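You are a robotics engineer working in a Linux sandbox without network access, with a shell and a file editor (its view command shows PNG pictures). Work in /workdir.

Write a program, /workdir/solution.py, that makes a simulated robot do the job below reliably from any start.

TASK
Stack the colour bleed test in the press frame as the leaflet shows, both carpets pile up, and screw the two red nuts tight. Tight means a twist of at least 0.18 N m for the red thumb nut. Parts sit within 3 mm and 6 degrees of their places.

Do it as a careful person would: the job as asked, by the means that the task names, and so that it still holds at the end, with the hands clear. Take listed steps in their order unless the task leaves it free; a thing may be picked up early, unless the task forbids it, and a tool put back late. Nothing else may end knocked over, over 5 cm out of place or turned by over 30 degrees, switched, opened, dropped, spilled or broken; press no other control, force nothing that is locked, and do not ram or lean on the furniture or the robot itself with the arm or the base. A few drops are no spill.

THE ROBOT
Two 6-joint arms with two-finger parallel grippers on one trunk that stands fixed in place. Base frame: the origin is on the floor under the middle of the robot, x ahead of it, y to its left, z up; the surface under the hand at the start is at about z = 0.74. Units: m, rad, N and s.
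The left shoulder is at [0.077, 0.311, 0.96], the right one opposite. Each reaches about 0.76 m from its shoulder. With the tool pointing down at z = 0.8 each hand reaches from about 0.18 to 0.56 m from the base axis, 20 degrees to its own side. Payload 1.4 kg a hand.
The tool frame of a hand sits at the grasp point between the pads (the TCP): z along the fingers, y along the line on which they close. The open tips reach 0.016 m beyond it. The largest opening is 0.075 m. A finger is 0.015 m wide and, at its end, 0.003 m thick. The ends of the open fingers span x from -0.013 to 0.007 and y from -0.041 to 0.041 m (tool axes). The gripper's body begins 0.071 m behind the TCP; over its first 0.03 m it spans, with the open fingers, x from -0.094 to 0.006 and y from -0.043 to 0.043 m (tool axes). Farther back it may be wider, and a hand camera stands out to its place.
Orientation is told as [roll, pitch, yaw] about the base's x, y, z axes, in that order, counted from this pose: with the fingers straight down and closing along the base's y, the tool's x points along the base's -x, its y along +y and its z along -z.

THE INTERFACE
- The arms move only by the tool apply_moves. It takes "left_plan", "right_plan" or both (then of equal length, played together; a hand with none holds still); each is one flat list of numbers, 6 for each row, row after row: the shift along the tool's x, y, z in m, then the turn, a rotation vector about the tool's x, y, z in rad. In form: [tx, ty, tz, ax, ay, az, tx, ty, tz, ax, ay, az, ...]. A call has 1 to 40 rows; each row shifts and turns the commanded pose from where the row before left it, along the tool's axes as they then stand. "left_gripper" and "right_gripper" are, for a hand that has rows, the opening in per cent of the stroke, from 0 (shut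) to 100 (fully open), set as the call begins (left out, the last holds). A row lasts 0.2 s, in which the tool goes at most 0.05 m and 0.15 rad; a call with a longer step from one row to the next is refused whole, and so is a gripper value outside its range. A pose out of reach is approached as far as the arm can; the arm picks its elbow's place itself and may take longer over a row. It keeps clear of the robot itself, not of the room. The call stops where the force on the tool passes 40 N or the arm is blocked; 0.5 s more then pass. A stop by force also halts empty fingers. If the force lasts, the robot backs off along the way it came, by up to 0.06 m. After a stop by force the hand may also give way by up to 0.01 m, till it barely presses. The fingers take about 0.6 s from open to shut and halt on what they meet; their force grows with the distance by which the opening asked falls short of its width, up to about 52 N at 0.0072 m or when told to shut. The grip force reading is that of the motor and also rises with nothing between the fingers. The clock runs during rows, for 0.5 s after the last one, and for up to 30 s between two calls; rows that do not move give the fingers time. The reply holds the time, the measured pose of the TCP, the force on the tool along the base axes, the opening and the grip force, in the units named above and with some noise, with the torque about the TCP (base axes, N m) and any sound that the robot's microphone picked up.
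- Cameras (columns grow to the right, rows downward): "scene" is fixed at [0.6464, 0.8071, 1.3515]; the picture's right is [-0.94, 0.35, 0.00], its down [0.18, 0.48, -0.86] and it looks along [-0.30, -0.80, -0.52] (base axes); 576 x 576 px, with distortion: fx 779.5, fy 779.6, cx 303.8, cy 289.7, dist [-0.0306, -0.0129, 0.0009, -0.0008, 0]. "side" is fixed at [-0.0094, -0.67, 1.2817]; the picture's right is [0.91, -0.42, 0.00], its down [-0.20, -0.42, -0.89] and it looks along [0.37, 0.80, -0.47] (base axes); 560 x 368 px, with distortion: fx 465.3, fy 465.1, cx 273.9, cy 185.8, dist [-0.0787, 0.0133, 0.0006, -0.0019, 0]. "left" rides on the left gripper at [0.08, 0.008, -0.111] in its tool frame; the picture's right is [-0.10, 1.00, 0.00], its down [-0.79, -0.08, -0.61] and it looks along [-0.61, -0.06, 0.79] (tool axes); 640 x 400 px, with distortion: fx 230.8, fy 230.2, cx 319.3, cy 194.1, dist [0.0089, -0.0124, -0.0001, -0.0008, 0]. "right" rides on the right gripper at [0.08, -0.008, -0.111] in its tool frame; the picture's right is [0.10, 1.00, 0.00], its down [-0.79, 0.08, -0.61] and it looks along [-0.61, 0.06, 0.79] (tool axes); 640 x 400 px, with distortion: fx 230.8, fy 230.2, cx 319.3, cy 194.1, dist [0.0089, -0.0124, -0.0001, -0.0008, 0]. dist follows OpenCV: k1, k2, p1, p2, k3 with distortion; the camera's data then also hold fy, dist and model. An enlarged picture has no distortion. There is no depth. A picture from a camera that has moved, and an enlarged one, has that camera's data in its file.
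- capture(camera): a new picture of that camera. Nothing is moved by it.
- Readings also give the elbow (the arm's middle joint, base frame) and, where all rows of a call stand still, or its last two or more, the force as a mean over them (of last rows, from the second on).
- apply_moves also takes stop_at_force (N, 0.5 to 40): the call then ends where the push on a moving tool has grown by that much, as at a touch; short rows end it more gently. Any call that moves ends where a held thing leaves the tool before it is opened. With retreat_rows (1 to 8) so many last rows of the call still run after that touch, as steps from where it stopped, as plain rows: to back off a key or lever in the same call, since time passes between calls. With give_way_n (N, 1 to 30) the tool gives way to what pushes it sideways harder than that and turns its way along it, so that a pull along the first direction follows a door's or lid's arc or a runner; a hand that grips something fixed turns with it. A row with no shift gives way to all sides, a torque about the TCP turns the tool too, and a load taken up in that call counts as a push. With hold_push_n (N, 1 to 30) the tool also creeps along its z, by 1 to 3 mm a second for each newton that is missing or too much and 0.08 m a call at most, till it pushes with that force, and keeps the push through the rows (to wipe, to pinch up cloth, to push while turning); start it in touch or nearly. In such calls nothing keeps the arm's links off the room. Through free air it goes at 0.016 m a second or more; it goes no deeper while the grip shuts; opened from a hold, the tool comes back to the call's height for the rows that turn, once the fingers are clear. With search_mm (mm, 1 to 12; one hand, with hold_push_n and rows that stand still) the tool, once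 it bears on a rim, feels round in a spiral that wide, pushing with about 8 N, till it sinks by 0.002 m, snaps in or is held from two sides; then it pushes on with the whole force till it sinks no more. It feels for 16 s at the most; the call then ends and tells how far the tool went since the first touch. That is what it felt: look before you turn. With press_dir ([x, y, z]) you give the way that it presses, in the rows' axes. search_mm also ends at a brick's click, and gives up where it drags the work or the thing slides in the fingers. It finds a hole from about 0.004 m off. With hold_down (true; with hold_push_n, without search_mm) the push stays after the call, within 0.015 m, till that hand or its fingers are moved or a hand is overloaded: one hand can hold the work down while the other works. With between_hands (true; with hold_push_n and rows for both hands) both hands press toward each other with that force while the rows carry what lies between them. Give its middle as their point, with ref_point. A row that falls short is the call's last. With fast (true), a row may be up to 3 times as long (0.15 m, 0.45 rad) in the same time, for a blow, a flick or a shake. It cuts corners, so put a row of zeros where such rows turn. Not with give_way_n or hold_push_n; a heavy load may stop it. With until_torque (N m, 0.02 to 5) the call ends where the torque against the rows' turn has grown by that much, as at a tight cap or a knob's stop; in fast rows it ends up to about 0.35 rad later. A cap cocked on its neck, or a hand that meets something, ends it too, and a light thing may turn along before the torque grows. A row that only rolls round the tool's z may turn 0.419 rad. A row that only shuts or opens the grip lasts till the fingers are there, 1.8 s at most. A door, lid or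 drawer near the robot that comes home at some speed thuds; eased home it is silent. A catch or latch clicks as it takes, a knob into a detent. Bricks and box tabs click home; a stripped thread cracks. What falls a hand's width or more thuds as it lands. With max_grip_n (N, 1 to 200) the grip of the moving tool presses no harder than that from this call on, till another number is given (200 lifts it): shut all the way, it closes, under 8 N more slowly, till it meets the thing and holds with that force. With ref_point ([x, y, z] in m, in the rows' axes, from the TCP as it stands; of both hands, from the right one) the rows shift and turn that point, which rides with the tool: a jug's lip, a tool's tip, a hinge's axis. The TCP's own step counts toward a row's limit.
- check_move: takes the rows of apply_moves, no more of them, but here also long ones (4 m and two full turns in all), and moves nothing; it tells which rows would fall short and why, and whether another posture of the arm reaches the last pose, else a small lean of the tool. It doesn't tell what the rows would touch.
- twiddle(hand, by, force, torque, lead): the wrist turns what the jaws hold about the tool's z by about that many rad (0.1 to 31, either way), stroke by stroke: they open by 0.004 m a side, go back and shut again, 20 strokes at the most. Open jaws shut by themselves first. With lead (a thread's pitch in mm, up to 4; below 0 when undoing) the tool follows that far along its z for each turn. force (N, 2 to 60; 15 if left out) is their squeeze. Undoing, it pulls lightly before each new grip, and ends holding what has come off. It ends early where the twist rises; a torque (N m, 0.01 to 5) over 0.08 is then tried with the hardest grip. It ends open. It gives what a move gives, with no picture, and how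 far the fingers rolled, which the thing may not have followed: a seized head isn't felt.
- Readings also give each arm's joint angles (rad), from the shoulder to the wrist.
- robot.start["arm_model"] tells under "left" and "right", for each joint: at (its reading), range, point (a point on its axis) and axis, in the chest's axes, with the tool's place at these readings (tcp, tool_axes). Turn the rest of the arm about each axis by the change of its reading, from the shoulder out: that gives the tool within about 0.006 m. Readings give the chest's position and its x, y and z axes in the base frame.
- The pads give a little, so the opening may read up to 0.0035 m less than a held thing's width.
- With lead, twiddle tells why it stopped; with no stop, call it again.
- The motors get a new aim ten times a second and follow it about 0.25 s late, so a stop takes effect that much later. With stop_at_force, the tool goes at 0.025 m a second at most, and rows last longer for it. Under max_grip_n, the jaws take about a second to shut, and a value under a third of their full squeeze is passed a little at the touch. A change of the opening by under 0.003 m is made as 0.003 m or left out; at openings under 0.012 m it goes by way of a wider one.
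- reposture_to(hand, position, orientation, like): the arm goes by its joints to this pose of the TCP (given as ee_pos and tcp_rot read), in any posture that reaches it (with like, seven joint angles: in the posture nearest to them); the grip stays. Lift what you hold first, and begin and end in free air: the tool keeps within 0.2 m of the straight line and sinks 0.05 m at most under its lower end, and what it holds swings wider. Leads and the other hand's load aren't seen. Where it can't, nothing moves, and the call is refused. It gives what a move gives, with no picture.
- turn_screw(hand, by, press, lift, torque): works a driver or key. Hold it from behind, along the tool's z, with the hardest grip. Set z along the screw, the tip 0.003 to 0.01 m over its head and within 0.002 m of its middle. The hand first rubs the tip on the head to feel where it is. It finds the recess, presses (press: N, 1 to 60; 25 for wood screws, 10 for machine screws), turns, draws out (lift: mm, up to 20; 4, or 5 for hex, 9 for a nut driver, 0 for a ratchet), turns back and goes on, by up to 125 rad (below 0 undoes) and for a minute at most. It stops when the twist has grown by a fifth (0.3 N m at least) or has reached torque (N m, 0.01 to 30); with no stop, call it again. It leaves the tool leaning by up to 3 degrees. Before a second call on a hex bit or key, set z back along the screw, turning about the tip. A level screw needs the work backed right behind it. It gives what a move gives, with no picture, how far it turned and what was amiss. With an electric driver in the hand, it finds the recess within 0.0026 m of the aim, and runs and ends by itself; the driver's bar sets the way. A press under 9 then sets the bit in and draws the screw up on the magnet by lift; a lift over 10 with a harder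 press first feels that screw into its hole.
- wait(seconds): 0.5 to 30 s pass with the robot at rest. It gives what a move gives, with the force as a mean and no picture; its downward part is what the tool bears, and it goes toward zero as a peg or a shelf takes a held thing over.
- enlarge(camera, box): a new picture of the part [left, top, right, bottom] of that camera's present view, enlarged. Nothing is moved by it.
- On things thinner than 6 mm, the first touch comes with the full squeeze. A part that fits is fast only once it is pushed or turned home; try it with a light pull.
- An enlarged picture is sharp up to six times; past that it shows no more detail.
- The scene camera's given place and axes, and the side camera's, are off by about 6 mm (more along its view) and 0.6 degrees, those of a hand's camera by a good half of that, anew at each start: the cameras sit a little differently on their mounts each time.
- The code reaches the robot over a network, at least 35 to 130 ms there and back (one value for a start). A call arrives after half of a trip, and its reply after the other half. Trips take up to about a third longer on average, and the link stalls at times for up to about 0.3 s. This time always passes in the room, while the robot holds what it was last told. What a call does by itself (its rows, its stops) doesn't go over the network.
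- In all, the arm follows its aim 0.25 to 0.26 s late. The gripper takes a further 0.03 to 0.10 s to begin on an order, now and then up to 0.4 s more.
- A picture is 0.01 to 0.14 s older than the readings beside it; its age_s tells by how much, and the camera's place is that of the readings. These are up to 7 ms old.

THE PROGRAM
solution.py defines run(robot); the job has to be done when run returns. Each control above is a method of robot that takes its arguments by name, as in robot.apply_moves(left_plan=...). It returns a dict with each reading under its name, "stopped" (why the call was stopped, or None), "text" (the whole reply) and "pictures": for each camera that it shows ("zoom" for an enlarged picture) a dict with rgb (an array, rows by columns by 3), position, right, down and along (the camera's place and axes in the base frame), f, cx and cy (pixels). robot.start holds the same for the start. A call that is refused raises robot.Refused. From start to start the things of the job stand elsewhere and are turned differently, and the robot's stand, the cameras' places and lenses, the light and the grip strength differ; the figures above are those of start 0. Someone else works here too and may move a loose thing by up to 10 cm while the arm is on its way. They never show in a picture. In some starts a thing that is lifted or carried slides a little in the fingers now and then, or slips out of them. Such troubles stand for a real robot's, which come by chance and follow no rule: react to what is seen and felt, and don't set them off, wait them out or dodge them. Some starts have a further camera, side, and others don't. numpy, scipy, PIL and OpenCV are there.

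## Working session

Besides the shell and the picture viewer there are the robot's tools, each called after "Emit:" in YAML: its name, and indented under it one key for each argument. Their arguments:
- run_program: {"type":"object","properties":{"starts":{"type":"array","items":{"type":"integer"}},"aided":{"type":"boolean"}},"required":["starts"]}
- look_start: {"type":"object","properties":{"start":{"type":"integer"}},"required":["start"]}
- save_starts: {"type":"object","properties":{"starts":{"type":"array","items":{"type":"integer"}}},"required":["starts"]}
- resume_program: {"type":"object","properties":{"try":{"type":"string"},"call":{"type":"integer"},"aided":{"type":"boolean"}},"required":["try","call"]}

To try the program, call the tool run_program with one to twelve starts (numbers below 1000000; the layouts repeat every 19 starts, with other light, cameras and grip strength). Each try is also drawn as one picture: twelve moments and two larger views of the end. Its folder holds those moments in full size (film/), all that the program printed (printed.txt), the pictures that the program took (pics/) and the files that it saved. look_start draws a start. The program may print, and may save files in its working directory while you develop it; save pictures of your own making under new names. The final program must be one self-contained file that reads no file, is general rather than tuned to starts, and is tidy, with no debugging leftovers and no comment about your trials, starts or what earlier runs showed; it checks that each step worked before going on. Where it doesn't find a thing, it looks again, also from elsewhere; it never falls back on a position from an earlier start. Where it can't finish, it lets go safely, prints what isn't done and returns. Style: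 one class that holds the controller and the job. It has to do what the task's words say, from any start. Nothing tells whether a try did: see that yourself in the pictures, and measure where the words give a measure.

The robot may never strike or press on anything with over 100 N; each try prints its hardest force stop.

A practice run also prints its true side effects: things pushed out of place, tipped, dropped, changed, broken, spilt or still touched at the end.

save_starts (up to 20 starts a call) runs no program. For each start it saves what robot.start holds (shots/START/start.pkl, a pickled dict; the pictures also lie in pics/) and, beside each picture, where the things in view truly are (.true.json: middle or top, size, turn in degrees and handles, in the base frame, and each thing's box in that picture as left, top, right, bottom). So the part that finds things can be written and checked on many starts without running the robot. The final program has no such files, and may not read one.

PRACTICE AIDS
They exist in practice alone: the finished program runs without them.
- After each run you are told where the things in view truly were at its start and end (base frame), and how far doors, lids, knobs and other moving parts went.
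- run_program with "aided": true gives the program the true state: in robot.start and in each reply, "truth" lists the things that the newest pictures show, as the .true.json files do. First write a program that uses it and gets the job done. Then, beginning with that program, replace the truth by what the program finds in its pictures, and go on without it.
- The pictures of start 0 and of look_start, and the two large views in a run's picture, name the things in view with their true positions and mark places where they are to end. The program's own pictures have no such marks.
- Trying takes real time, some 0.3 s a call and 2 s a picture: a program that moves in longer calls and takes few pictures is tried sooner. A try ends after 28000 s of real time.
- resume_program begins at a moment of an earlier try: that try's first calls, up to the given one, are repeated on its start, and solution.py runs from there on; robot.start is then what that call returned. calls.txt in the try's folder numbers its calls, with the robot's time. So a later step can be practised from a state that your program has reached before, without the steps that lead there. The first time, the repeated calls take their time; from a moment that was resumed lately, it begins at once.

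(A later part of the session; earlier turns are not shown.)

```bash
cd /workdir; cat job_b.py job_c.py
```

```text
    # ---------------------------------------------------------------------------------------- planning

    def obstacles(self, without=None):
        return self.parts(without) + self.fixtures + self.rails + [self.table]

    def arm_of(self, hand):
        """A hand with its wrist and forearm, as obstacles for the other hand."""
        elbow, wrist, swivel = forward(hand.arm, hand.joints)[1][2:5]
        return [(hand_shape(hand.opening), self.tool(hand))] + [
            (LINK, pose(place)) for place in [*np.linspace(elbow, wrist, 3), swivel]]

    def room(self, hand, joints, shape, scene):
        """The least gap from a hand's shape and its wrist to a scene and to the trunk, for each of some postures."""
        read, points, _ = forward(hand.arm, joints)
        wrist = [distance(other, carry(inverse(place), points[:, 2:])) - WRIST_RADIUS for other, place in scene]
        trunk = clearance(shape, read, [self.trunk], 0.07) - 0.016
        return np.min([clearance(shape, self.tool(hand, joints), scene), trunk, *wrist], 0)

    def strain(self, hand, tools, opening, thing, rise):
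        """How awkward each tool pose, and rising from it, is for reach and for room; infinite where it cannot be done."""
        flat = tools.reshape(-1, 4, 4)
        joints = self.aim(hand, np.stack([flat, raised(flat, rise)]))
        able = within_reach(hand.arm, joints, 0.03).all(0)
        slack = np.minimum(joints - hand.arm.limits[:, 0], hand.arm.limits[:, 1] - joints).min(-1)
        slack = np.minimum(slack, joints[..., 2] - 0.42).min(0)
        gaps = np.zeros(len(flat))
        if able.any():
            gaps[able] = self.room(hand, joints[0, able], hand_shape(opening, cut=0.011), self.obstacles(thing))
            gaps[able] = np.minimum(gaps[able], self.room(hand, joints[1, able], hand_shape(opening), []))
        cost = 0.06 / np.clip(slack, 0.01, 0.4) + 0.006 / np.clip(gaps, 0.001, 0.015)
        return np.where(able & (gaps > 0.002), cost, np.inf).reshape(tools.shape[:-2])

    def grasps(self, thing, source, rolls):
        """Tool poses about a thing, by yaw along the first axis, and how unusual each is.

        From a rest the finger tips reach below the thing, so that it cannot slide out of them.
        """
        part = thing.kind
        on_rest = clearance(thing.shape, raised(source, -0.004)[None], self.rails) < 0
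        yaws, tilts, shifts, rolls = np.meshgrid(part.grip_yaws, np.radians(np.arange(-40, 46, 5)), part.grip_shifts,
                                                 np.radians(rolls if on_rest else [0]), indexing='ij')
        feet = (-0.0025 if on_rest else part.grip_foot) + np.maximum(0.006 * np.sin(tilts), -0.004 * np.sin(tilts))
        tips = pose(np.stack([shifts, 0 * shifts, feet], -1)) @ turn(0, rolls) @ hand_pose((0, 0, 0), 0.0, tilts)
        return turn(2, yaws) @ tips @ pose((-0.001, 0, -TIP)), (tilts - 0.3) ** 2 + (shifts / 0.03) ** 2 + (rolls / 0.2) ** 2

    def plan(self, thing, source, target, entry, rolls=(0,)):
        """The easiest hand and grasp that take a thing from one pose to another, or None.

        A symmetric thing may arrive in several ways; `spin` tells which.
        """
        part, plans = thing.kind, []
        grasps, habit = self.grasps(thing, source, rolls)
        for hand in self.hands:
            taking = habit + self.strain(hand, source @ grasps, min(part.width + 0.02, OPENING), thing, part.hover)
            if np.isinf(taking).all():
                continue
            leaving = self.strain(hand, raised(target @ grasps, 0.003), part.width + 0.014, thing, entry + 0.022)
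            for k in range(part.symmetry):
                spin = turn(2, 2 * np.pi * k / part.symmetry)
                cost = taking + np.roll(leaving, -k * len(grasps) // part.symmetry, 0) + 0.15 * abs(offset(target @ spin, source)[5])
                best = np.unravel_index(cost.argmin(), cost.shape)
                plans.append(SimpleNamespace(cost=cost[best], hand=hand, grasp=grasps[best], spin=spin))
        return min((plan for plan in plans if np.isfinite(plan.cost)), key=lambda plan: plan.cost, default=None)

    def free_spots(self, thing, near):
        """Poses on the table with room round them, the nearest to some pose first."""
        x, y, yaw = np.meshgrid(np.arange(-0.15, 0.12, 0.02), np.arange(-0.23, 0.3, 0.02), np.arange(8) * np.pi / 4)
        spots = pose(np.c_[x.ravel(), y.ravel(), np.zeros(x.size)] + [*self.frame[:2, 3], TABLE]) @ turn(2, yaw.ravel())
        spots = spots[clearance(thing.shape, spots, self.parts(thing) + self.fixtures + self.rails) > 0.025]
        return spots[np.argsort(np.linalg.norm(offset(spots, near) * [1, 1, 0, 0, 0, 0.05], axis=1))]

    def route(self, hand, goal):
        """Joint readings that lead to a pose by two waypoints, with the hand and what it holds kept clear.

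        Plain arches are tried first, the lowest first; then the waypoints are moved about at random.
        """
        ends, random = np.array([self.tool(hand), goal]), np.random.default_rng(0)
        scene = self.obstacles(hand.held) + self.arm_of(self.other(hand))
        limits = np.maximum(hand.arm.limits + [0.02, -0.02], [[-9], [-9], [0.45], [-9], [-9], [-9]])
        best = SimpleNamespace(lack=np.inf)
        for trial in range(70):
            if trial < 8:
                shifts = np.outer(np.maximum(0, ends[:, 2, 3].min() + 0.025 * trial - ends[:, 2, 3]), UP)
            else:
                shifts = random.normal(best.shifts, 0.02) if trial % 2 else random.normal(0.07 * UP, 0.04, (2, 3))
            knots = np.clip(self.aim(hand, np.array([ends[0], *pose(shifts) @ ends, goal])), *limits.T)
            joints = np.vstack([knots[:1], paced(hand.arm, knots, 0.015)])
            tools, gaps = self.tool(hand, joints), self.room(hand, joints, hand_shape(hand.opening), scene)
            if hand.held:
                gaps = np.minimum(gaps, clearance(hand.held.shape, tools @ hand.grip, scene + [self.trunk]))
            away = np.linalg.norm(tools[:, None, :2, 3] - ends[:, :2, 3], axis=2)
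            wanted = np.minimum(0.02 if hand.held else 0.03, (gaps[[0, -1]] - 0.004 + 0.2 * away).min(1))
            lacks = np.maximum(0, wanted - gaps) / (np.maximum(gaps, 0) + 0.005)
            if lacks.sum() < best.lack:
                best = SimpleNamespace(lack=lacks.sum(), worst=lacks.max(), shifts=shifts, knots=knots)
            if best.lack < 0.002 * trial ** 1.5 + 0.01:
                break
        if best.worst > 2:
            raise Trouble(f'the {hand.name} hand has no clear way')
        return best.knots[1:]

    def move(self, hand, goal, **options):
        self.follow(hand, self.route(hand, goal), **options)
        if np.linalg.norm(offset(self.tool(hand), goal)[:3]) > 0.025:
            raise Trouble(f'the {hand.name} hand was stopped on its way')

    def park(self, hand):
        if not hand.parked:
            self.move(hand, hand_pose((0.24, 0.40 * hand.side, 0.98), 0.3 * hand.side))
            hand.parked = True

    def travel(self, hand, goal, **options):
        """Goes to a pose in free air, with the other hand out of the way."""
        self.park(self.other(hand))
        self.move(hand, goal, **options)

    def post_witness(self, hand, thing, place):
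        """Brings the other hand's camera to where it best shows how far a thing is from this hand's camera."""
        witness, scene = self.other(hand), self.obstacles() + self.arm_of(hand)
        bearing, span, aside, tilt = (a.ravel() for a in np.meshgrid(
            np.radians(np.arange(60, 181, 20)) * witness.side, (0.23, 0.28, 0.33, 0.38), (-0.7, 0, 0.7), np.radians([0, 20, 40])))
        eyes = np.c_[place[:2, 3] + span[:, None] * np.c_[np.cos(bearing), np.sin(bearing)], place[2, 3] + 0.09 + 0.3 * span]
        tools = hand_pose(eyes, bearing + np.pi + aside, tilt) @ pose(-witness.mount[:3, 3])
        joints = self.aim(witness, tools)
        able = within_reach(witness.arm, joints) & (self.room(witness, joints, hand_shape(OPENING), scene) > 0.04)
        sight, merits = (place - self.tool(hand) @ hand.mount)[:3, 3], []
        view = prepared(self.robot.start['pictures'][witness.name], None, None)
        for tool in tools[able]:
            view.camera, view.blinds = tool @ witness.mount, self.blinds() + [(hand_shape(OPENING, 0.01), tool)]
            _, slopes, weights = outlines([view], thing.shape, place, self.parts(thing))
            merits.append(weights @ (slopes[:, :3] @ sight) ** 2 * outlines([view], FRAME.shape, self.frame, [])[2].sum())
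        if merits:
            self.move(witness, tools[able][np.argmax(merits)], opening=OPENING)

    # --------------------------------------------------------------------------------------- measuring

    def locate(self, hand, thing, shift, turned):
        """Looks for a lying thing near its noted place, and notes its pose."""
        view = self.close_up(hand, thing.shape, thing.pose, 2 * shift)
        found = fit([view], thing.shape, thing.pose, self.parts(thing), spread([shift, shift, 0.002], [0.001, 0.001, turned]))
        if found.score < 0.5:
            raise Trouble(f'the {thing.kind.name} is not where it was')
        thing.pose = found.pose

    def sight_frame(self, hand, shift):
        """A close view of the frame and of what is held over it, and the frame's fit to that view."""
        shown = [(FRAME.shape, self.frame)] + [(h.held.shape, self.place_of(h.held)) for h in self.hands if h.held]
        view = self.snap(hand, np.vstack([carry(place, box_around(points_of(shape), 0.004)) for shape, place in shown]))
        return view, fit([view], FRAME.shape, self.frame, self.parts(FRAME), spread([shift] * 3, [3 * shift] * 3))

    def frame_views(self, hand, shift):
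        """Views from a hand and from its witness, tied together by the frame so that the arms' errors drop out."""
        view, found = self.sight_frame(hand, shift)
        self.frame_lost = found.score < 0.55
        if self.frame_lost:
            raise Trouble('the press frame is not seen in its place')
        self.frame, views = found.pose, [view]
        if not self.other(hand).parked:
            view, found = self.sight_frame(self.other(hand), 0.004)
            view.camera = self.frame @ inverse(found.pose) @ view.camera
            views += [view] * int(found.score > 0.55)
        return views

    def watch(self, hand, shift):
        """Measures the frame, and how the held thing sits in the fingers: as before, unless it has clearly slid or swung."""
        views, thing = self.frame_views(hand, shift), hand.held
        axes = turn(2, heading(self.tool(hand)))[:3, :3]
        kept, slid = (fit(views, thing.shape, self.place_of(thing), self.parts(thing), spread(shifts, turns, axes))
                      for shifts, turns in (([0.0007] * 3, [0.003, 0.003, 0.008]), ([0.003, 0.001, 0.004], [0.02, 0.08, 0.04])))
        found = slid if slid.score > kept.score + 0.04 else kept
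        if found.score < 0.55:
            raise Trouble(f'the {thing.kind.name} is not seen in the fingers')
        hand.grip = inverse(self.tool(hand)) @ found.pose

    def misfit(self, thing, place):
        """How far a thing at some pose is from its seat: aside and by its lean, both at the ends, and upward."""
        error, length = inverse(self.frame @ thing.target) @ place, points_of(thing.shape)[:, 1].max()
        ends = np.outer([1, -1], [0, length, 0])
        return SimpleNamespace(aside=np.linalg.norm((carry(error, ends) - ends)[:, :2], axis=1).max(),
                               lean=lean(error) * length, height=error[2, 3])

    def crooked(self, thing):
        """The poses of a thing that has one end on its seat and the other caught on the guides or on a stud."""
        length = 2 * points_of(thing.shape)[:, 1].max()
        return [self.frame @ raised(thing.target, thing.entry / 2) @ turn(0, way * np.arcsin(thing.entry / length))
                for way in (1, -1) if thing.kind.symmetry == 2]

    def inspect(self, hand, thing):
        """Measures where a thing lies in the frame, and notes it as seated if it is."""
        views, seat = self.frame_views(hand, 0.003), self.frame @ thing.target
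        for guesses in ([seat], [seat, raised(seat, thing.entry)] + self.crooked(thing)):
            found = best_of(fit(views, thing.shape, guess, self.parts(thing), spread([0.0015] * 3, [0.02] * 3)) for guess in guesses)
            misfit = self.misfit(thing, found.pose)
            if found.score > 0.55 and misfit.aside < 0.0035 and -0.004 < misfit.height < 0.0035 - misfit.lean:
                thing.seat = thing.target
                return
        thing.pose = found.pose if found.score > 0.55 else thing.pose
        raise Trouble(f'the {thing.kind.name} does not lie right')

    # ---------------------------------------------------------------------------------------- handling

    def pick(self, thing, plan):
        hand, part = plan.hand, thing.kind
        self.travel(hand, raised(thing.pose @ plan.grasp, part.hover), opening=part.width + 0.02)
        self.locate(hand, thing, 0.005, 0.06)
        self.descend(hand, raised(thing.pose @ plan.grasp, part.hover - 0.02))
        self.locate(hand, thing, 0.002, 0.02)
        goal = thing.pose @ plan.grasp
        for height in (0.01, 0.004, 0):
            self.descend(hand, raised(goal, height))
        self.squeeze(hand, 0, max_grip_n=part.grip_force)
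        if not -0.008 < hand.opening - part.width < 0.003:
            raise Trouble(f'the fingers did not close on the {part.name}')
        if part is FELT_PAD:
            thing.shape = felt_shape(hand.opening + 0.0003)
        thing.pose = thing.pose @ inverse(plan.spin)
        hand.held, hand.payload, hand.grip = thing, part.mass, inverse(self.tool(hand)) @ thing.pose
        hand.grip[1, 3] = 0
        self.follow(hand, self.aim(hand, raised(goal, 0.03)), 0.01)

    def overhang(self, hand):
        """How far the finger tips reach below the held thing."""
        return max(0.0, -carry(inverse(hand.grip), finger_tips(hand.opening))[:, 2].min())

    def over(self, hand, height):
        """The tool's pose that has the held thing some height over its seat in the frame."""
        return self.frame @ raised(hand.held.target, height) @ inverse(hand.grip)

    def held_misfit(self, hand):
        return self.misfit(hand.held, self.place_of(hand.held))

    def gets_below(self, hand, height, radii):
        """Whether the held thing is below some height over its seat, or gets there by wiggles of these sizes."""
        for radius in radii:
            if self.held_misfit(hand).height > height:
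                self.wiggle(hand, radius)
        return self.held_misfit(hand).height <= height

    def line_up(self, hand):
        """Feeds the held thing by sight into the guides, or onto the studs or the peg, and lifts it again if it catches.

        Before each look the joints take a run-up the way they turn going down, so that friction and backlash stay the same.
        """
        thing = hand.held
        self.watch(hand, 0.005)
        command = self.command_for(hand, self.over(hand, thing.entry + 0.008))
        lift = self.aim(hand, self.over(hand, thing.entry + 0.014)) - self.aim(hand, self.over(hand, thing.entry + 0.002))
        for attempt in range(ATTEMPTS):
            self.lead(hand, [command + lift, command + lift + np.sign(lift) * RUN_UP, command], 0.005)
            self.watch(hand, 0.002)
            misfit, hand.goal = self.held_misfit(hand), self.tool(hand)
            command += (0.7 if attempt else 1) * (self.command_for(hand, self.over(hand, thing.entry + 0.003)) - command)
            if misfit.aside < 0.0009 + 0.0002 * attempt:
                depth = max(thing.entry - 0.006, self.overhang(hand) - 0.0015)
                self.descend(hand, raised(hand.goal, depth - misfit.height), 0, 0.003)
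                if self.gets_below(hand, depth + 0.0035, [0.003]):
                    return
        raise Trouble(f'the {thing.kind.name} does not go into its place')

    def lower(self, hand):
        """Glides down with the held thing, wiggling where it jams, and checks that it has gone into its place."""
        thing, low = hand.held, self.overhang(hand)
        first = max(self.held_misfit(hand).height, low)
        for height in np.linspace(first, low - 0.0015, 2 + int((first - low) / 0.007))[1:]:
            self.descend(hand, self.over(hand, height), 0.4, 0.004)
            if not self.gets_below(hand, max(height, low) + 0.004, [0.003, 0.004, 0.005]):
                raise Trouble(f'the {thing.kind.name} does not go down into its place')
        self.watch(hand, 0.002)
        misfit = self.held_misfit(hand)
        if misfit.aside > 0.004 or misfit.height + misfit.lean > max(self.overhang(hand) + 0.005, thing.entry / 2):
            raise Trouble(f'the {thing.kind.name} has caught on its way down')

    def lift_clear(self, hand, opening=None):
        """Takes the push off, opens the fingers if told to, and draws them straight up."""
        self.follow(hand, hand.joints, 0.005)
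        if opening:
            self.squeeze(hand, opening)
        self.follow(hand, self.aim(hand, raised(self.tool(hand), 0.05)), 0.012)

    def insert(self, hand):
        thing = hand.held
        self.travel(hand, self.over(hand, thing.entry + 0.025), speed=0.02)
        self.post_witness(hand, thing, self.frame @ raised(thing.target, thing.entry))
        try:
            self.line_up(hand)
            self.lower(hand)
        except Trouble:
            if hand.held:
                raise
        if hand.held:
            self.forget_held(hand)
        self.lift_clear(hand, thing.kind.width + 0.014)
        self.inspect(hand, thing)

    def set_down(self, hand, spot):
        """Lays the held thing down outside the frame."""
        low = self.overhang(hand)
        self.travel(hand, raised(spot, low + 0.025) @ inverse(hand.grip), speed=0.02)
        for height in (0.012, 0.004, 0, -0.002):
            self.descend(hand, raised(spot, low + height) @ inverse(hand.grip))
        thing = self.forget_held(hand)
        thing.pose = levelled(thing.pose, spot[2, 3])
        self.lift_clear(hand, thing.kind.width + 0.014)

    def put_aside(self, hand):
        """Lays the held thing on a free spot nearby, or else back where it came from."""
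        thing = hand.held
        spots = self.free_spots(thing, self.place_of(thing))[:600]
        tools = raised(spots, self.overhang(hand) + 0.003) @ inverse(hand.grip)
        cost = self.strain(hand, tools, thing.kind.width + 0.014, thing, 0.04) + np.arange(len(spots)) / 300
        self.set_down(hand, spots[cost.argmin()] if np.isfinite(cost).any() else thing.pose)
```

```bash
cd /workdir; cat job_d.py; cat devbase.py
```

```text
    # --------------------------------------------------------------------------------------- searching

    def look_around(self, hand, place):
        """Yields views of a place's surroundings from high above it."""
        bearing = np.degrees(np.arctan2(*(place - hand.arm.points[0])[1::-1])) * hand.side
        for yaw, tilt in ((0, -10), (75, 10), (-75, 10)):
            if self.station(hand, [*place[:2], TABLE], bearing + yaw, tilt, (0.16, 0, 0.19)):
                yield self.overview(hand)

    def views_from(self, place):
        """Yields views, first round a place and then all over the table."""
        hands = sorted(self.hands, key=lambda hand: -hand.side * place[1])
        yield from self.look_around(hands[0], place)
        for hand in hands:
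            yield from self.tour(hand)

    def fallen(self, thing):
        """Where a thing comes to rest if it falls straight down from its noted pose."""
        places = raised(levelled(thing.pose, TABLE), np.arange(max(thing.pose[2, 3] - TABLE, 0) + 0.003, -0.001, -0.001))
        touching = clearance(thing.shape, places, self.obstacles(thing)) < 0.0005
        return places[touching.argmax() if touching.any() else -1]

    def search(self, thing):
        """Finds a thing that is not where it should be: near where it was last, in the frame, or anywhere on the table."""
        last, views = [] if thing.pose is None else [self.fallen(thing), thing.pose], []
        for view in self.views_from((last + [self.frame])[0][:3, 3]):
            views.append(view)
            flat = self.likely_places(thing, views, thing.kind.feet)
            best = SimpleNamespace(score=0.6)
            for tip, places in ((0.001, flat), (0.08, flat + last + self.crooked(thing))) * (len(views) > 1):
                doubt = spread([0.004, 0.004, 0.001 + tip / 30], [tip, tip, 0.05])
                fits = (fit(views[-2:], thing.shape, place, self.parts(thing), doubt) for place in places)
                found = best_of(found for found in fits if found.count > 50 and shows(views, thing.kind, found.pose))
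                if found.score > best.score + tip:
                    best, thing.pose, thing.lost = found, found.pose, False
            if not thing.lost:
                return
        raise Trouble(f'the {thing.kind.name} is nowhere to be seen')

    # -------------------------------------------------------------------------------------------- nuts

    def stud_foot(self, nut):
        return pose(carry(self.frame, np.array([[0, nut.target[1, 3], BAR_TOP]]))[0])

    def plan_strokes(self, nut):
        """The hand, and its poses about the stud's foot on the bar, that give the longest clockwise stroke."""
        yaws, tilts = np.meshgrid(np.radians(np.arange(180, -180, -5)), np.radians(np.arange(-10, 46, 5)))
        grasps = hand_pose((0, 0, 0), yaws, tilts) @ pose((0.005, 0, 0.012 - TIP))
        grasps = raised(grasps, 0.005 - carry(grasps, finger_tips(NUT.width))[..., 2].min(-1))
        tools, plans = (self.stud_foot(nut) @ grasps).reshape(-1, 4, 4), []
        scene = [item for item in self.parts() if item[0] is LOAD.shape] + self.fixtures
        for hand in self.hands:
            joints = self.aim(hand, np.stack([tools, raised(tools, 0.03)]))
            gaps = np.min([self.room(hand, joints[0], hand_shape(NUT.width + wider), scene) for wider in (0, 0.016)], 0)
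            able = (within_reach(hand.arm, joints, 0.08).all(0) & (gaps > 0.006)).reshape(yaws.shape)
            for row, allowed, room in zip(grasps, able, gaps.reshape(yaws.shape)):
                for first in np.flatnonzero(allowed):
                    span = (first + np.arange(np.argmin(np.r_[np.roll(allowed, -first)[:37], False]))) % len(row)
                    plans.append(SimpleNamespace(hand=hand, grasps=row[span], merit=len(span) * min(room[span].min(), 0.012) ** 0.3))
        best = max(plans, key=lambda plan: plan.merit, default=None)
        if best is None or len(best.grasps) < 8:
            raise Trouble('no hand can turn the thumb nut')
        return best

    def screw(self, nut, turns):
        """Turns a nut stroke by stroke, till it has made so many turns in all or is tight. Tells whether it is tight."""
        plan = self.plan_strokes(nut)
        hand, wide = plan.hand, NUT.width + 0.016
        self.travel(hand, raised(self.stud_foot(nut) @ plan.grasps[0], 0.04), opening=wide)
        self.frame_views(hand, 0.004)
        tools, bias = self.stud_foot(nut) @ plan.grasps, np.zeros(3)
        pace = offset(tools[0], tools[1])[5] / (2 * np.pi)
        for height in (0.025, 0.012, 0.004, 0):
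            self.descend(hand, raised(tools[0], height))
        while True:
            self.squeeze(hand, 0, max_grip_n=40)
            if abs(hand.opening - NUT.width) > 0.005:
                raise Trouble('the fingers did not close on the thumb nut')
            path = self.aim(hand, pose(bias) @ tools)[:2 + int(max(turns - nut.turns, 0) / pace)]
            self.follow(hand, path[1:], until_torque=TIGHT)
            tight = 'torque' in (self.reading['stopped'] or '')
            reached = abs(path[:, 5] - hand.joints[5]).argmin()
            nut.turns += reached * pace
            if tight or nut.turns >= turns or reached == 0:
                self.lift_clear(hand, wide)
                return tight and self.is_down(hand, nut)
            self.squeeze(hand, wide)
            self.follow(hand, path[reached::-1])
            bias += 0.6 * offset(tools[0], self.tool(hand))[:3]

    def is_down(self, hand, nut):
        """Whether the picture shows a nut down on the bar."""
        views = self.frame_views(hand, 0.003)
        guess = self.frame @ raised(nut.target, (BAR_TOP - THREAD_TOP) / 2)
        found = fit(views, nut.shape, guess, self.parts(nut), spread([0.0004, 0.0004, 0.004], [0.001] * 3))
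        return found.score > 0.5 and found.pose[2, 3] < guess[2, 3]

    def tighten(self):
        """Runs both nuts down evenly, so that the bar stays level, and tightens them in turn till neither gives."""
        nuts, firm = self.things[-2:], 0
        for visit in range(2 * ATTEMPTS):
            nut = nuts[visit % 2]
            before = nut.turns
            try:
                tight = self.screw(nut, FREE_TURNS + 0.3 * visit if visit < 2 else max(nut.turns, FREE_TURNS) + 1)
                firm = (firm if nut.turns - before < 0.15 else 0) + 1 if tight else 0
            except Trouble as trouble:
                firm = 0
                self.regroup(trouble)
            if firm == 2:
                return
        raise Trouble('the thumb nuts are not both tight')

    # ----------------------------------------------------------------------------------------- the job

    def relay(self, thing):
        """Moves a thing that no hand can take straight to its seat to a spot on the table from where one can."""
        target = self.frame @ thing.target
        for spot in self.free_spots(thing, thing.pose)[:1500:25]:
            plan = self.plan(thing, spot, target, thing.entry) and self.plan(thing, thing.pose, spot, 0.0, (0, 7, -7, 13, -13))
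            if plan:
                self.pick(thing, plan)
                return self.set_down(plan.hand, spot)

    def fetch(self, thing):
        """Takes a thing in a hand that can seat it."""
        if thing.lost:
            self.search(thing)
        for _ in range(2):
            plan = self.plan(thing, thing.pose, self.frame @ thing.target, thing.entry)
            if plan:
                self.pick(thing, plan)
                return plan.hand
            self.relay(thing)
        raise Trouble(f'no hand can bring the {thing.kind.name} to its place')

    def holder(self, thing):
        return next((hand for hand in self.hands if hand.held is thing), None)

    def regroup(self, trouble):
        """After a mishap, draws low hands straight up, and looks for the frame if that was missed."""
        print(f'Mishap: {trouble}.')
        for hand in self.hands:
            self.note(hand, self.robot.wait(seconds=0.5))
            if self.tool(hand)[2, 3] < TABLE + 0.13:
                with suppress(Trouble):
                    self.lift_clear(hand, None if hand.held else hand.opening + 0.014)
        if self.frame_lost:
            found = self.find_frame(next(hand for hand in self.hands if not hand.held))
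            self.frame, self.frame_lost = levelled(found, TABLE), False

    def install(self, thing):
        """Brings a part to its seat. After a mishap it is tried again, with a fresh grasp every second time."""
        misses = 0
        for _ in range(ATTEMPTS):
            try:
                if misses > 1:
                    self.put_aside(self.holder(thing))
                    misses = 0
                return self.insert(self.holder(thing) or self.fetch(thing))
            except Trouble as trouble:
                self.regroup(trouble)
                thing.lost = not self.holder(thing)
                misses = 0 if thing.lost else misses + 1
        raise Trouble(f'the {thing.kind.name} is not in its place')

    def withdraw(self):
        """Lays down what is still held and takes both hands away."""
        for hand in 2 * self.hands:
            try:
                if hand.held:
                    self.put_aside(hand)
                self.park(hand)
            except Trouble as trouble:
                self.frame_lost = False
                self.regroup(trouble)

    def run(self):
        try:
            self.survey()
            for thing in self.things:
                self.install(thing)
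            self.tighten()
            print('The test is stacked and both thumb nuts are tight.')
        except Trouble as trouble:
            missing = [thing.kind.name for thing in self.things if thing.seat is None]
            print(f'Not done: {trouble}. Left to do: {", ".join(missing + ["tightening the nuts"])}.')
        self.withdraw()


# ---- dev only
import pickle,time,traceback,sys
np.set_printoptions(precision=4,suppress=True,linewidth=220)
def say(*a): print(*a,file=open('out.txt','a'))
class Spy:
    def __init__(s,robot): s.r=robot; s.start=robot.start; s.Refused=robot.Refused; s.n=0; s.t=0; s.last=None; s.log=[]; s.truth=robot.start.get('truth')
    def __getattr__(s,name):
        def call(**k):
            r=getattr(s.r,name)(**k); s.n+=1; s.last=r; s.t=r.get('t',s.t)
            if 'truth' in r: s.truth=r['truth']
            s.log.append((name,k,{a:b for a,b in r.items() if a not in('pictures','text')}))
            if r.get('stopped') or 'out of reach' in r['text'] or 'sound' in r['text'] or 'heard' in r['text'] or 'leant' in r['text']:
                say('  !!',s.n,name,[l for l in r['text'].split('\n') if not l.startswith(('left_','right_','chest','t:','truth')) and 'joints allow' not in l])
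            return r
        return call
_fit=fit
PARTS=[k[0] for k in STACK]; KINDS=[FRAME,LEAFLET]+PARTS; NAMES={id(k.shape):k.name for k in KINDS}
def fit(views,shape,guess,others,doubt):
    m=_fit(views,shape,guess,others,doubt); counts=[]
    for view in views:
        if not hasattr(view,'n'): continue
        if not hasattr(view,'im'): view.im=view.rgb.copy(); view.k=0
        line=outline(view,shape,m.pose,others); counts.append(len(line.spots))
        if len(line.spots) and len(views)<3:
            o,me=edge_candidates(edge_strengths(line,5)); odds=(me*np.exp(-.5*(o/.875)**2)).sum(1)
            for u,od in zip(line.spots,odds): cv2.circle(view.im,tuple((u*16).astype(int)),10,(0,255,0) if od>.1 else (255,0,255),-1,cv2.LINE_AA,4)
            view.k+=1; cv2.putText(view.im,'%d: %.2f'%(view.n,m.score),(3,14*view.k),0,.5,(255,255,0),1)
            cv2.imwrite('v%04d.jpg'%view.n,view.im[:,:,::-1])
    if counts: say('    fit',[v.n for v in views][-3:],NAMES.get(id(shape),'?'),'%.2f'%m.score,counts[-3:],(offset(m.pose,guess)*1e3).round(1))
    return m
class Dev(BleedTestJob):
    def __init__(s,robot):
        super().__init__(Spy(robot)); s.views=[]
    def snap(s,hand,points=None):
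        v=super().snap(hand,points); v.n=s.robot.n
        p=s.robot.last['pictures'][hand.name if points is None else 'zoom']
        s.views.append(dict(n=v.n,hand=hand.name,joints=hand.joints,ways=hand.ways,payload=hand.payload,opening=hand.opening,camera=v.camera,tool=s.tool(hand),focal=v.focal,centre=v.centre,full=points is None,truth=s.robot.last.get('truth'),tag=getattr(s,'tag',''),
            jpg=cv2.imencode('.jpg',v.rgb,[1,97])[1],frame=s.frame,hands=[(h.opening,s.tool(h),h.parked) for h in s.hands],places=[s.place_of(t) for t in s.things],held=[i for i,t in enumerate(s.things) if s.holder(t)],caller=[f.name for f in traceback.extract_stack()[-8:]]))
        return v
    def descend(s,hand,goal,*a,**k):
        super().descend(hand,goal,*a,**k); m=s.held_misfit(hand) if hand.held else None
        say('    step',sys._getframe(1).f_code.co_name,s.robot.n,'err',(offset(s.tool(hand),goal)*1e3).round(1),'lag',(offset(s.read_pose(hand),hand.command)*1e3).round(1)[:3],'h %.1f'%(m.height*1e3) if m else '')
    def squeeze(s,hand,*a,**k):
        super().squeeze(hand,*a,**k); say('    squeeze',s.robot.n,hand.opening,s.reading[hand.name+'_grasp_force'])
    def wiggle(s,hand,radius):
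        a=s.tool(hand); super().wiggle(hand,radius); say('    WIGGLE',s.robot.n,radius,(offset(s.tool(hand),a)*1e3).round(1))
    def vs_truth(s,thing,place,what=''):
        T=s.robot.truth or []; F=[t for t in T if t['name']=='press frame']; key=thing.kind.name.split()[-1 if thing.kind in(BAR,LOAD,NUT) else 0 if thing.kind is not FELT_PAD else 1]
        C=[t for t in T if key in t['name'] and 'strip' not in t['name'] and (key not in('red','blue') or 'specimen' in t['name'])]
        if F and C:
            Fp=pose([*F[0]['centre'][:2],.74])@turn(2,np.radians(F[0]['yaw']+90)); Fp=Fp if abs(offset(Fp,s.frame)[5])<1.5 else Fp@turn(2,np.pi)
            mine=inverse(s.frame)@place@pose((0,0,C[0]['size'][2]/2)); t=min(C,key=lambda t:np.linalg.norm(carry(inverse(Fp),np.array([t['centre']]))[0]-mine[:3,3])); c=carry(inverse(Fp),np.array([t['centre']]))[0]
            say('    TRUTH',what,thing.kind.name,'true',(c*1e3).round(1),t['yaw'],t['tilt'],'mine-true',((mine[:3,3]-c)*1e3).round(1),'yaw %.1f tilt %.1f'%((np.degrees(heading(mine))+90)%180-180,np.degrees(lean(mine))))
    def watch(s,hand,*a,**k):
        super().watch(hand,*a,**k); t=hand.held; say('    SEEN',sys._getframe(1).f_code.co_name,(offset(inverse(s.frame@raised(t.target,t.entry))@s.place_of(t),np.eye(4))*[1e3,1e3,1e3,50,50,50]).round(1),'aside %.1f'%(s.held_misfit(hand).aside*1e3)); s.vs_truth(hand.held,s.place_of(hand.held),'watch'); s.views[-1].update(result=s.place_of(hand.held),frame2=s.frame)
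    def survey(s):
        super().survey(); s.dump('survey'); say('SURVEY',s.robot.n,s.frame[:3,3],[None if t.pose is None else t.pose[:2,3].round(3).tolist() for t in s.things])
    def install(s,t):
        i=[x is t for x in s.things].index(True); s.tag=i; say('PART',i,t.kind.name,s.robot.n,s.robot.t); super().install(t); s.dump(f'p{i}'); say('DONE',i,'call',s.robot.n)
    def pick(s,t,p):
        g=t.pose@p.grasp; say('  PICK',p.hand.name,'cost %.1f yaw %d tilt %d'%(p.cost,np.degrees(np.arctan2(-g[1,0],-g[0,0])),np.degrees(np.arcsin(-g[2,0]))),'shift',p.grasp[:3,3]); super().pick(t,p)
    def post_witness(s,h,t,p):
        super().post_witness(h,t,p); w=s.other(h); say('  WITNESS',s.robot.n,not w.parked,((s.tool(w)@w.mount-s.frame)[:3,3]*1e3).round())
    def misfit(s,t,p):
        m=super().misfit(t,p)
        if sys._getframe(1).f_code.co_name=='inspect': say('    MISFIT %.1f %.1f %.1f'%(m.aside*1e3,m.height*1e3,m.lean*1e3)); s.vs_truth(t,p,'END')
        return m
    def regroup(s,trouble):
        say('  REGROUP',s.robot.n,repr(trouble)); super().regroup(trouble)
    def search(s,t):
        try: super().search(t); s.vs_truth(t,t.pose,'FOUND')
        finally: s.dump(f's{s.robot.n}')
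    def screw(s,t,turns):
        tight=super().screw(t,turns); k,r=[(k,r) for n,k,r in s.robot.log if 'until_torque' in k][-1]; h='left' if 'left_plan' in k else 'right'
        say('  SCREW',s.robot.n,h,tight,'%.2f'%t.turns,r[h+'_moment']); return tight
    def tighten(s):
        s.tag=9; say('PART',9,'tighten',s.robot.n,s.robot.t); super().tighten(); say('DONE',9,'call',s.robot.n)
    def is_down(s,h,t):
        r=super().is_down(h,t); say('  DOWN',r,[(x['centre'],x['yaw'],x['tilt']) for x in s.robot.truth or [] if x['name'] in('red thumb nut','press frame','pressure bar')]); return r
    def dump(s,name='state'):
        pickle.dump(dict({k:v for k,v in s.__dict__.items() if k not in('robot','views')},n=s.robot.n,start={k:v for k,v in s.robot.start.items()}),open(name+'.pkl','wb'))
    def finish_log(s):
        pickle.dump(s.views,open('views.pkl','wb')); pickle.dump(s.robot.log,open('log.pkl','wb'))
    def restore(s,path):
        d=pickle.load(open(path,'rb')); s.robot.n=d.pop('n'); s.robot.start=d.pop('start'); s.__dict__.update(d)
        for t,k in zip(s.things,PARTS): t.kind=k; t.shape=t.shape if any(h.held is t for h in s.hands) else k.shape
    @classmethod
    def resumed(cls,robot,path):
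        s=cls.__new__(cls); s.robot=Spy(robot); s.views=[]; s.restore(path); return s
def guarded(job,body):
    t=time.time()
    try: body(job)
    except BaseException as e:
        say(traceback.format_exc()); print('EXC',repr(e)[:200])
    say('real',round(time.time()-t),'cpu',round(time.process_time()),'sim',job.robot.t,'calls',job.robot.n); job.finish_log()
```

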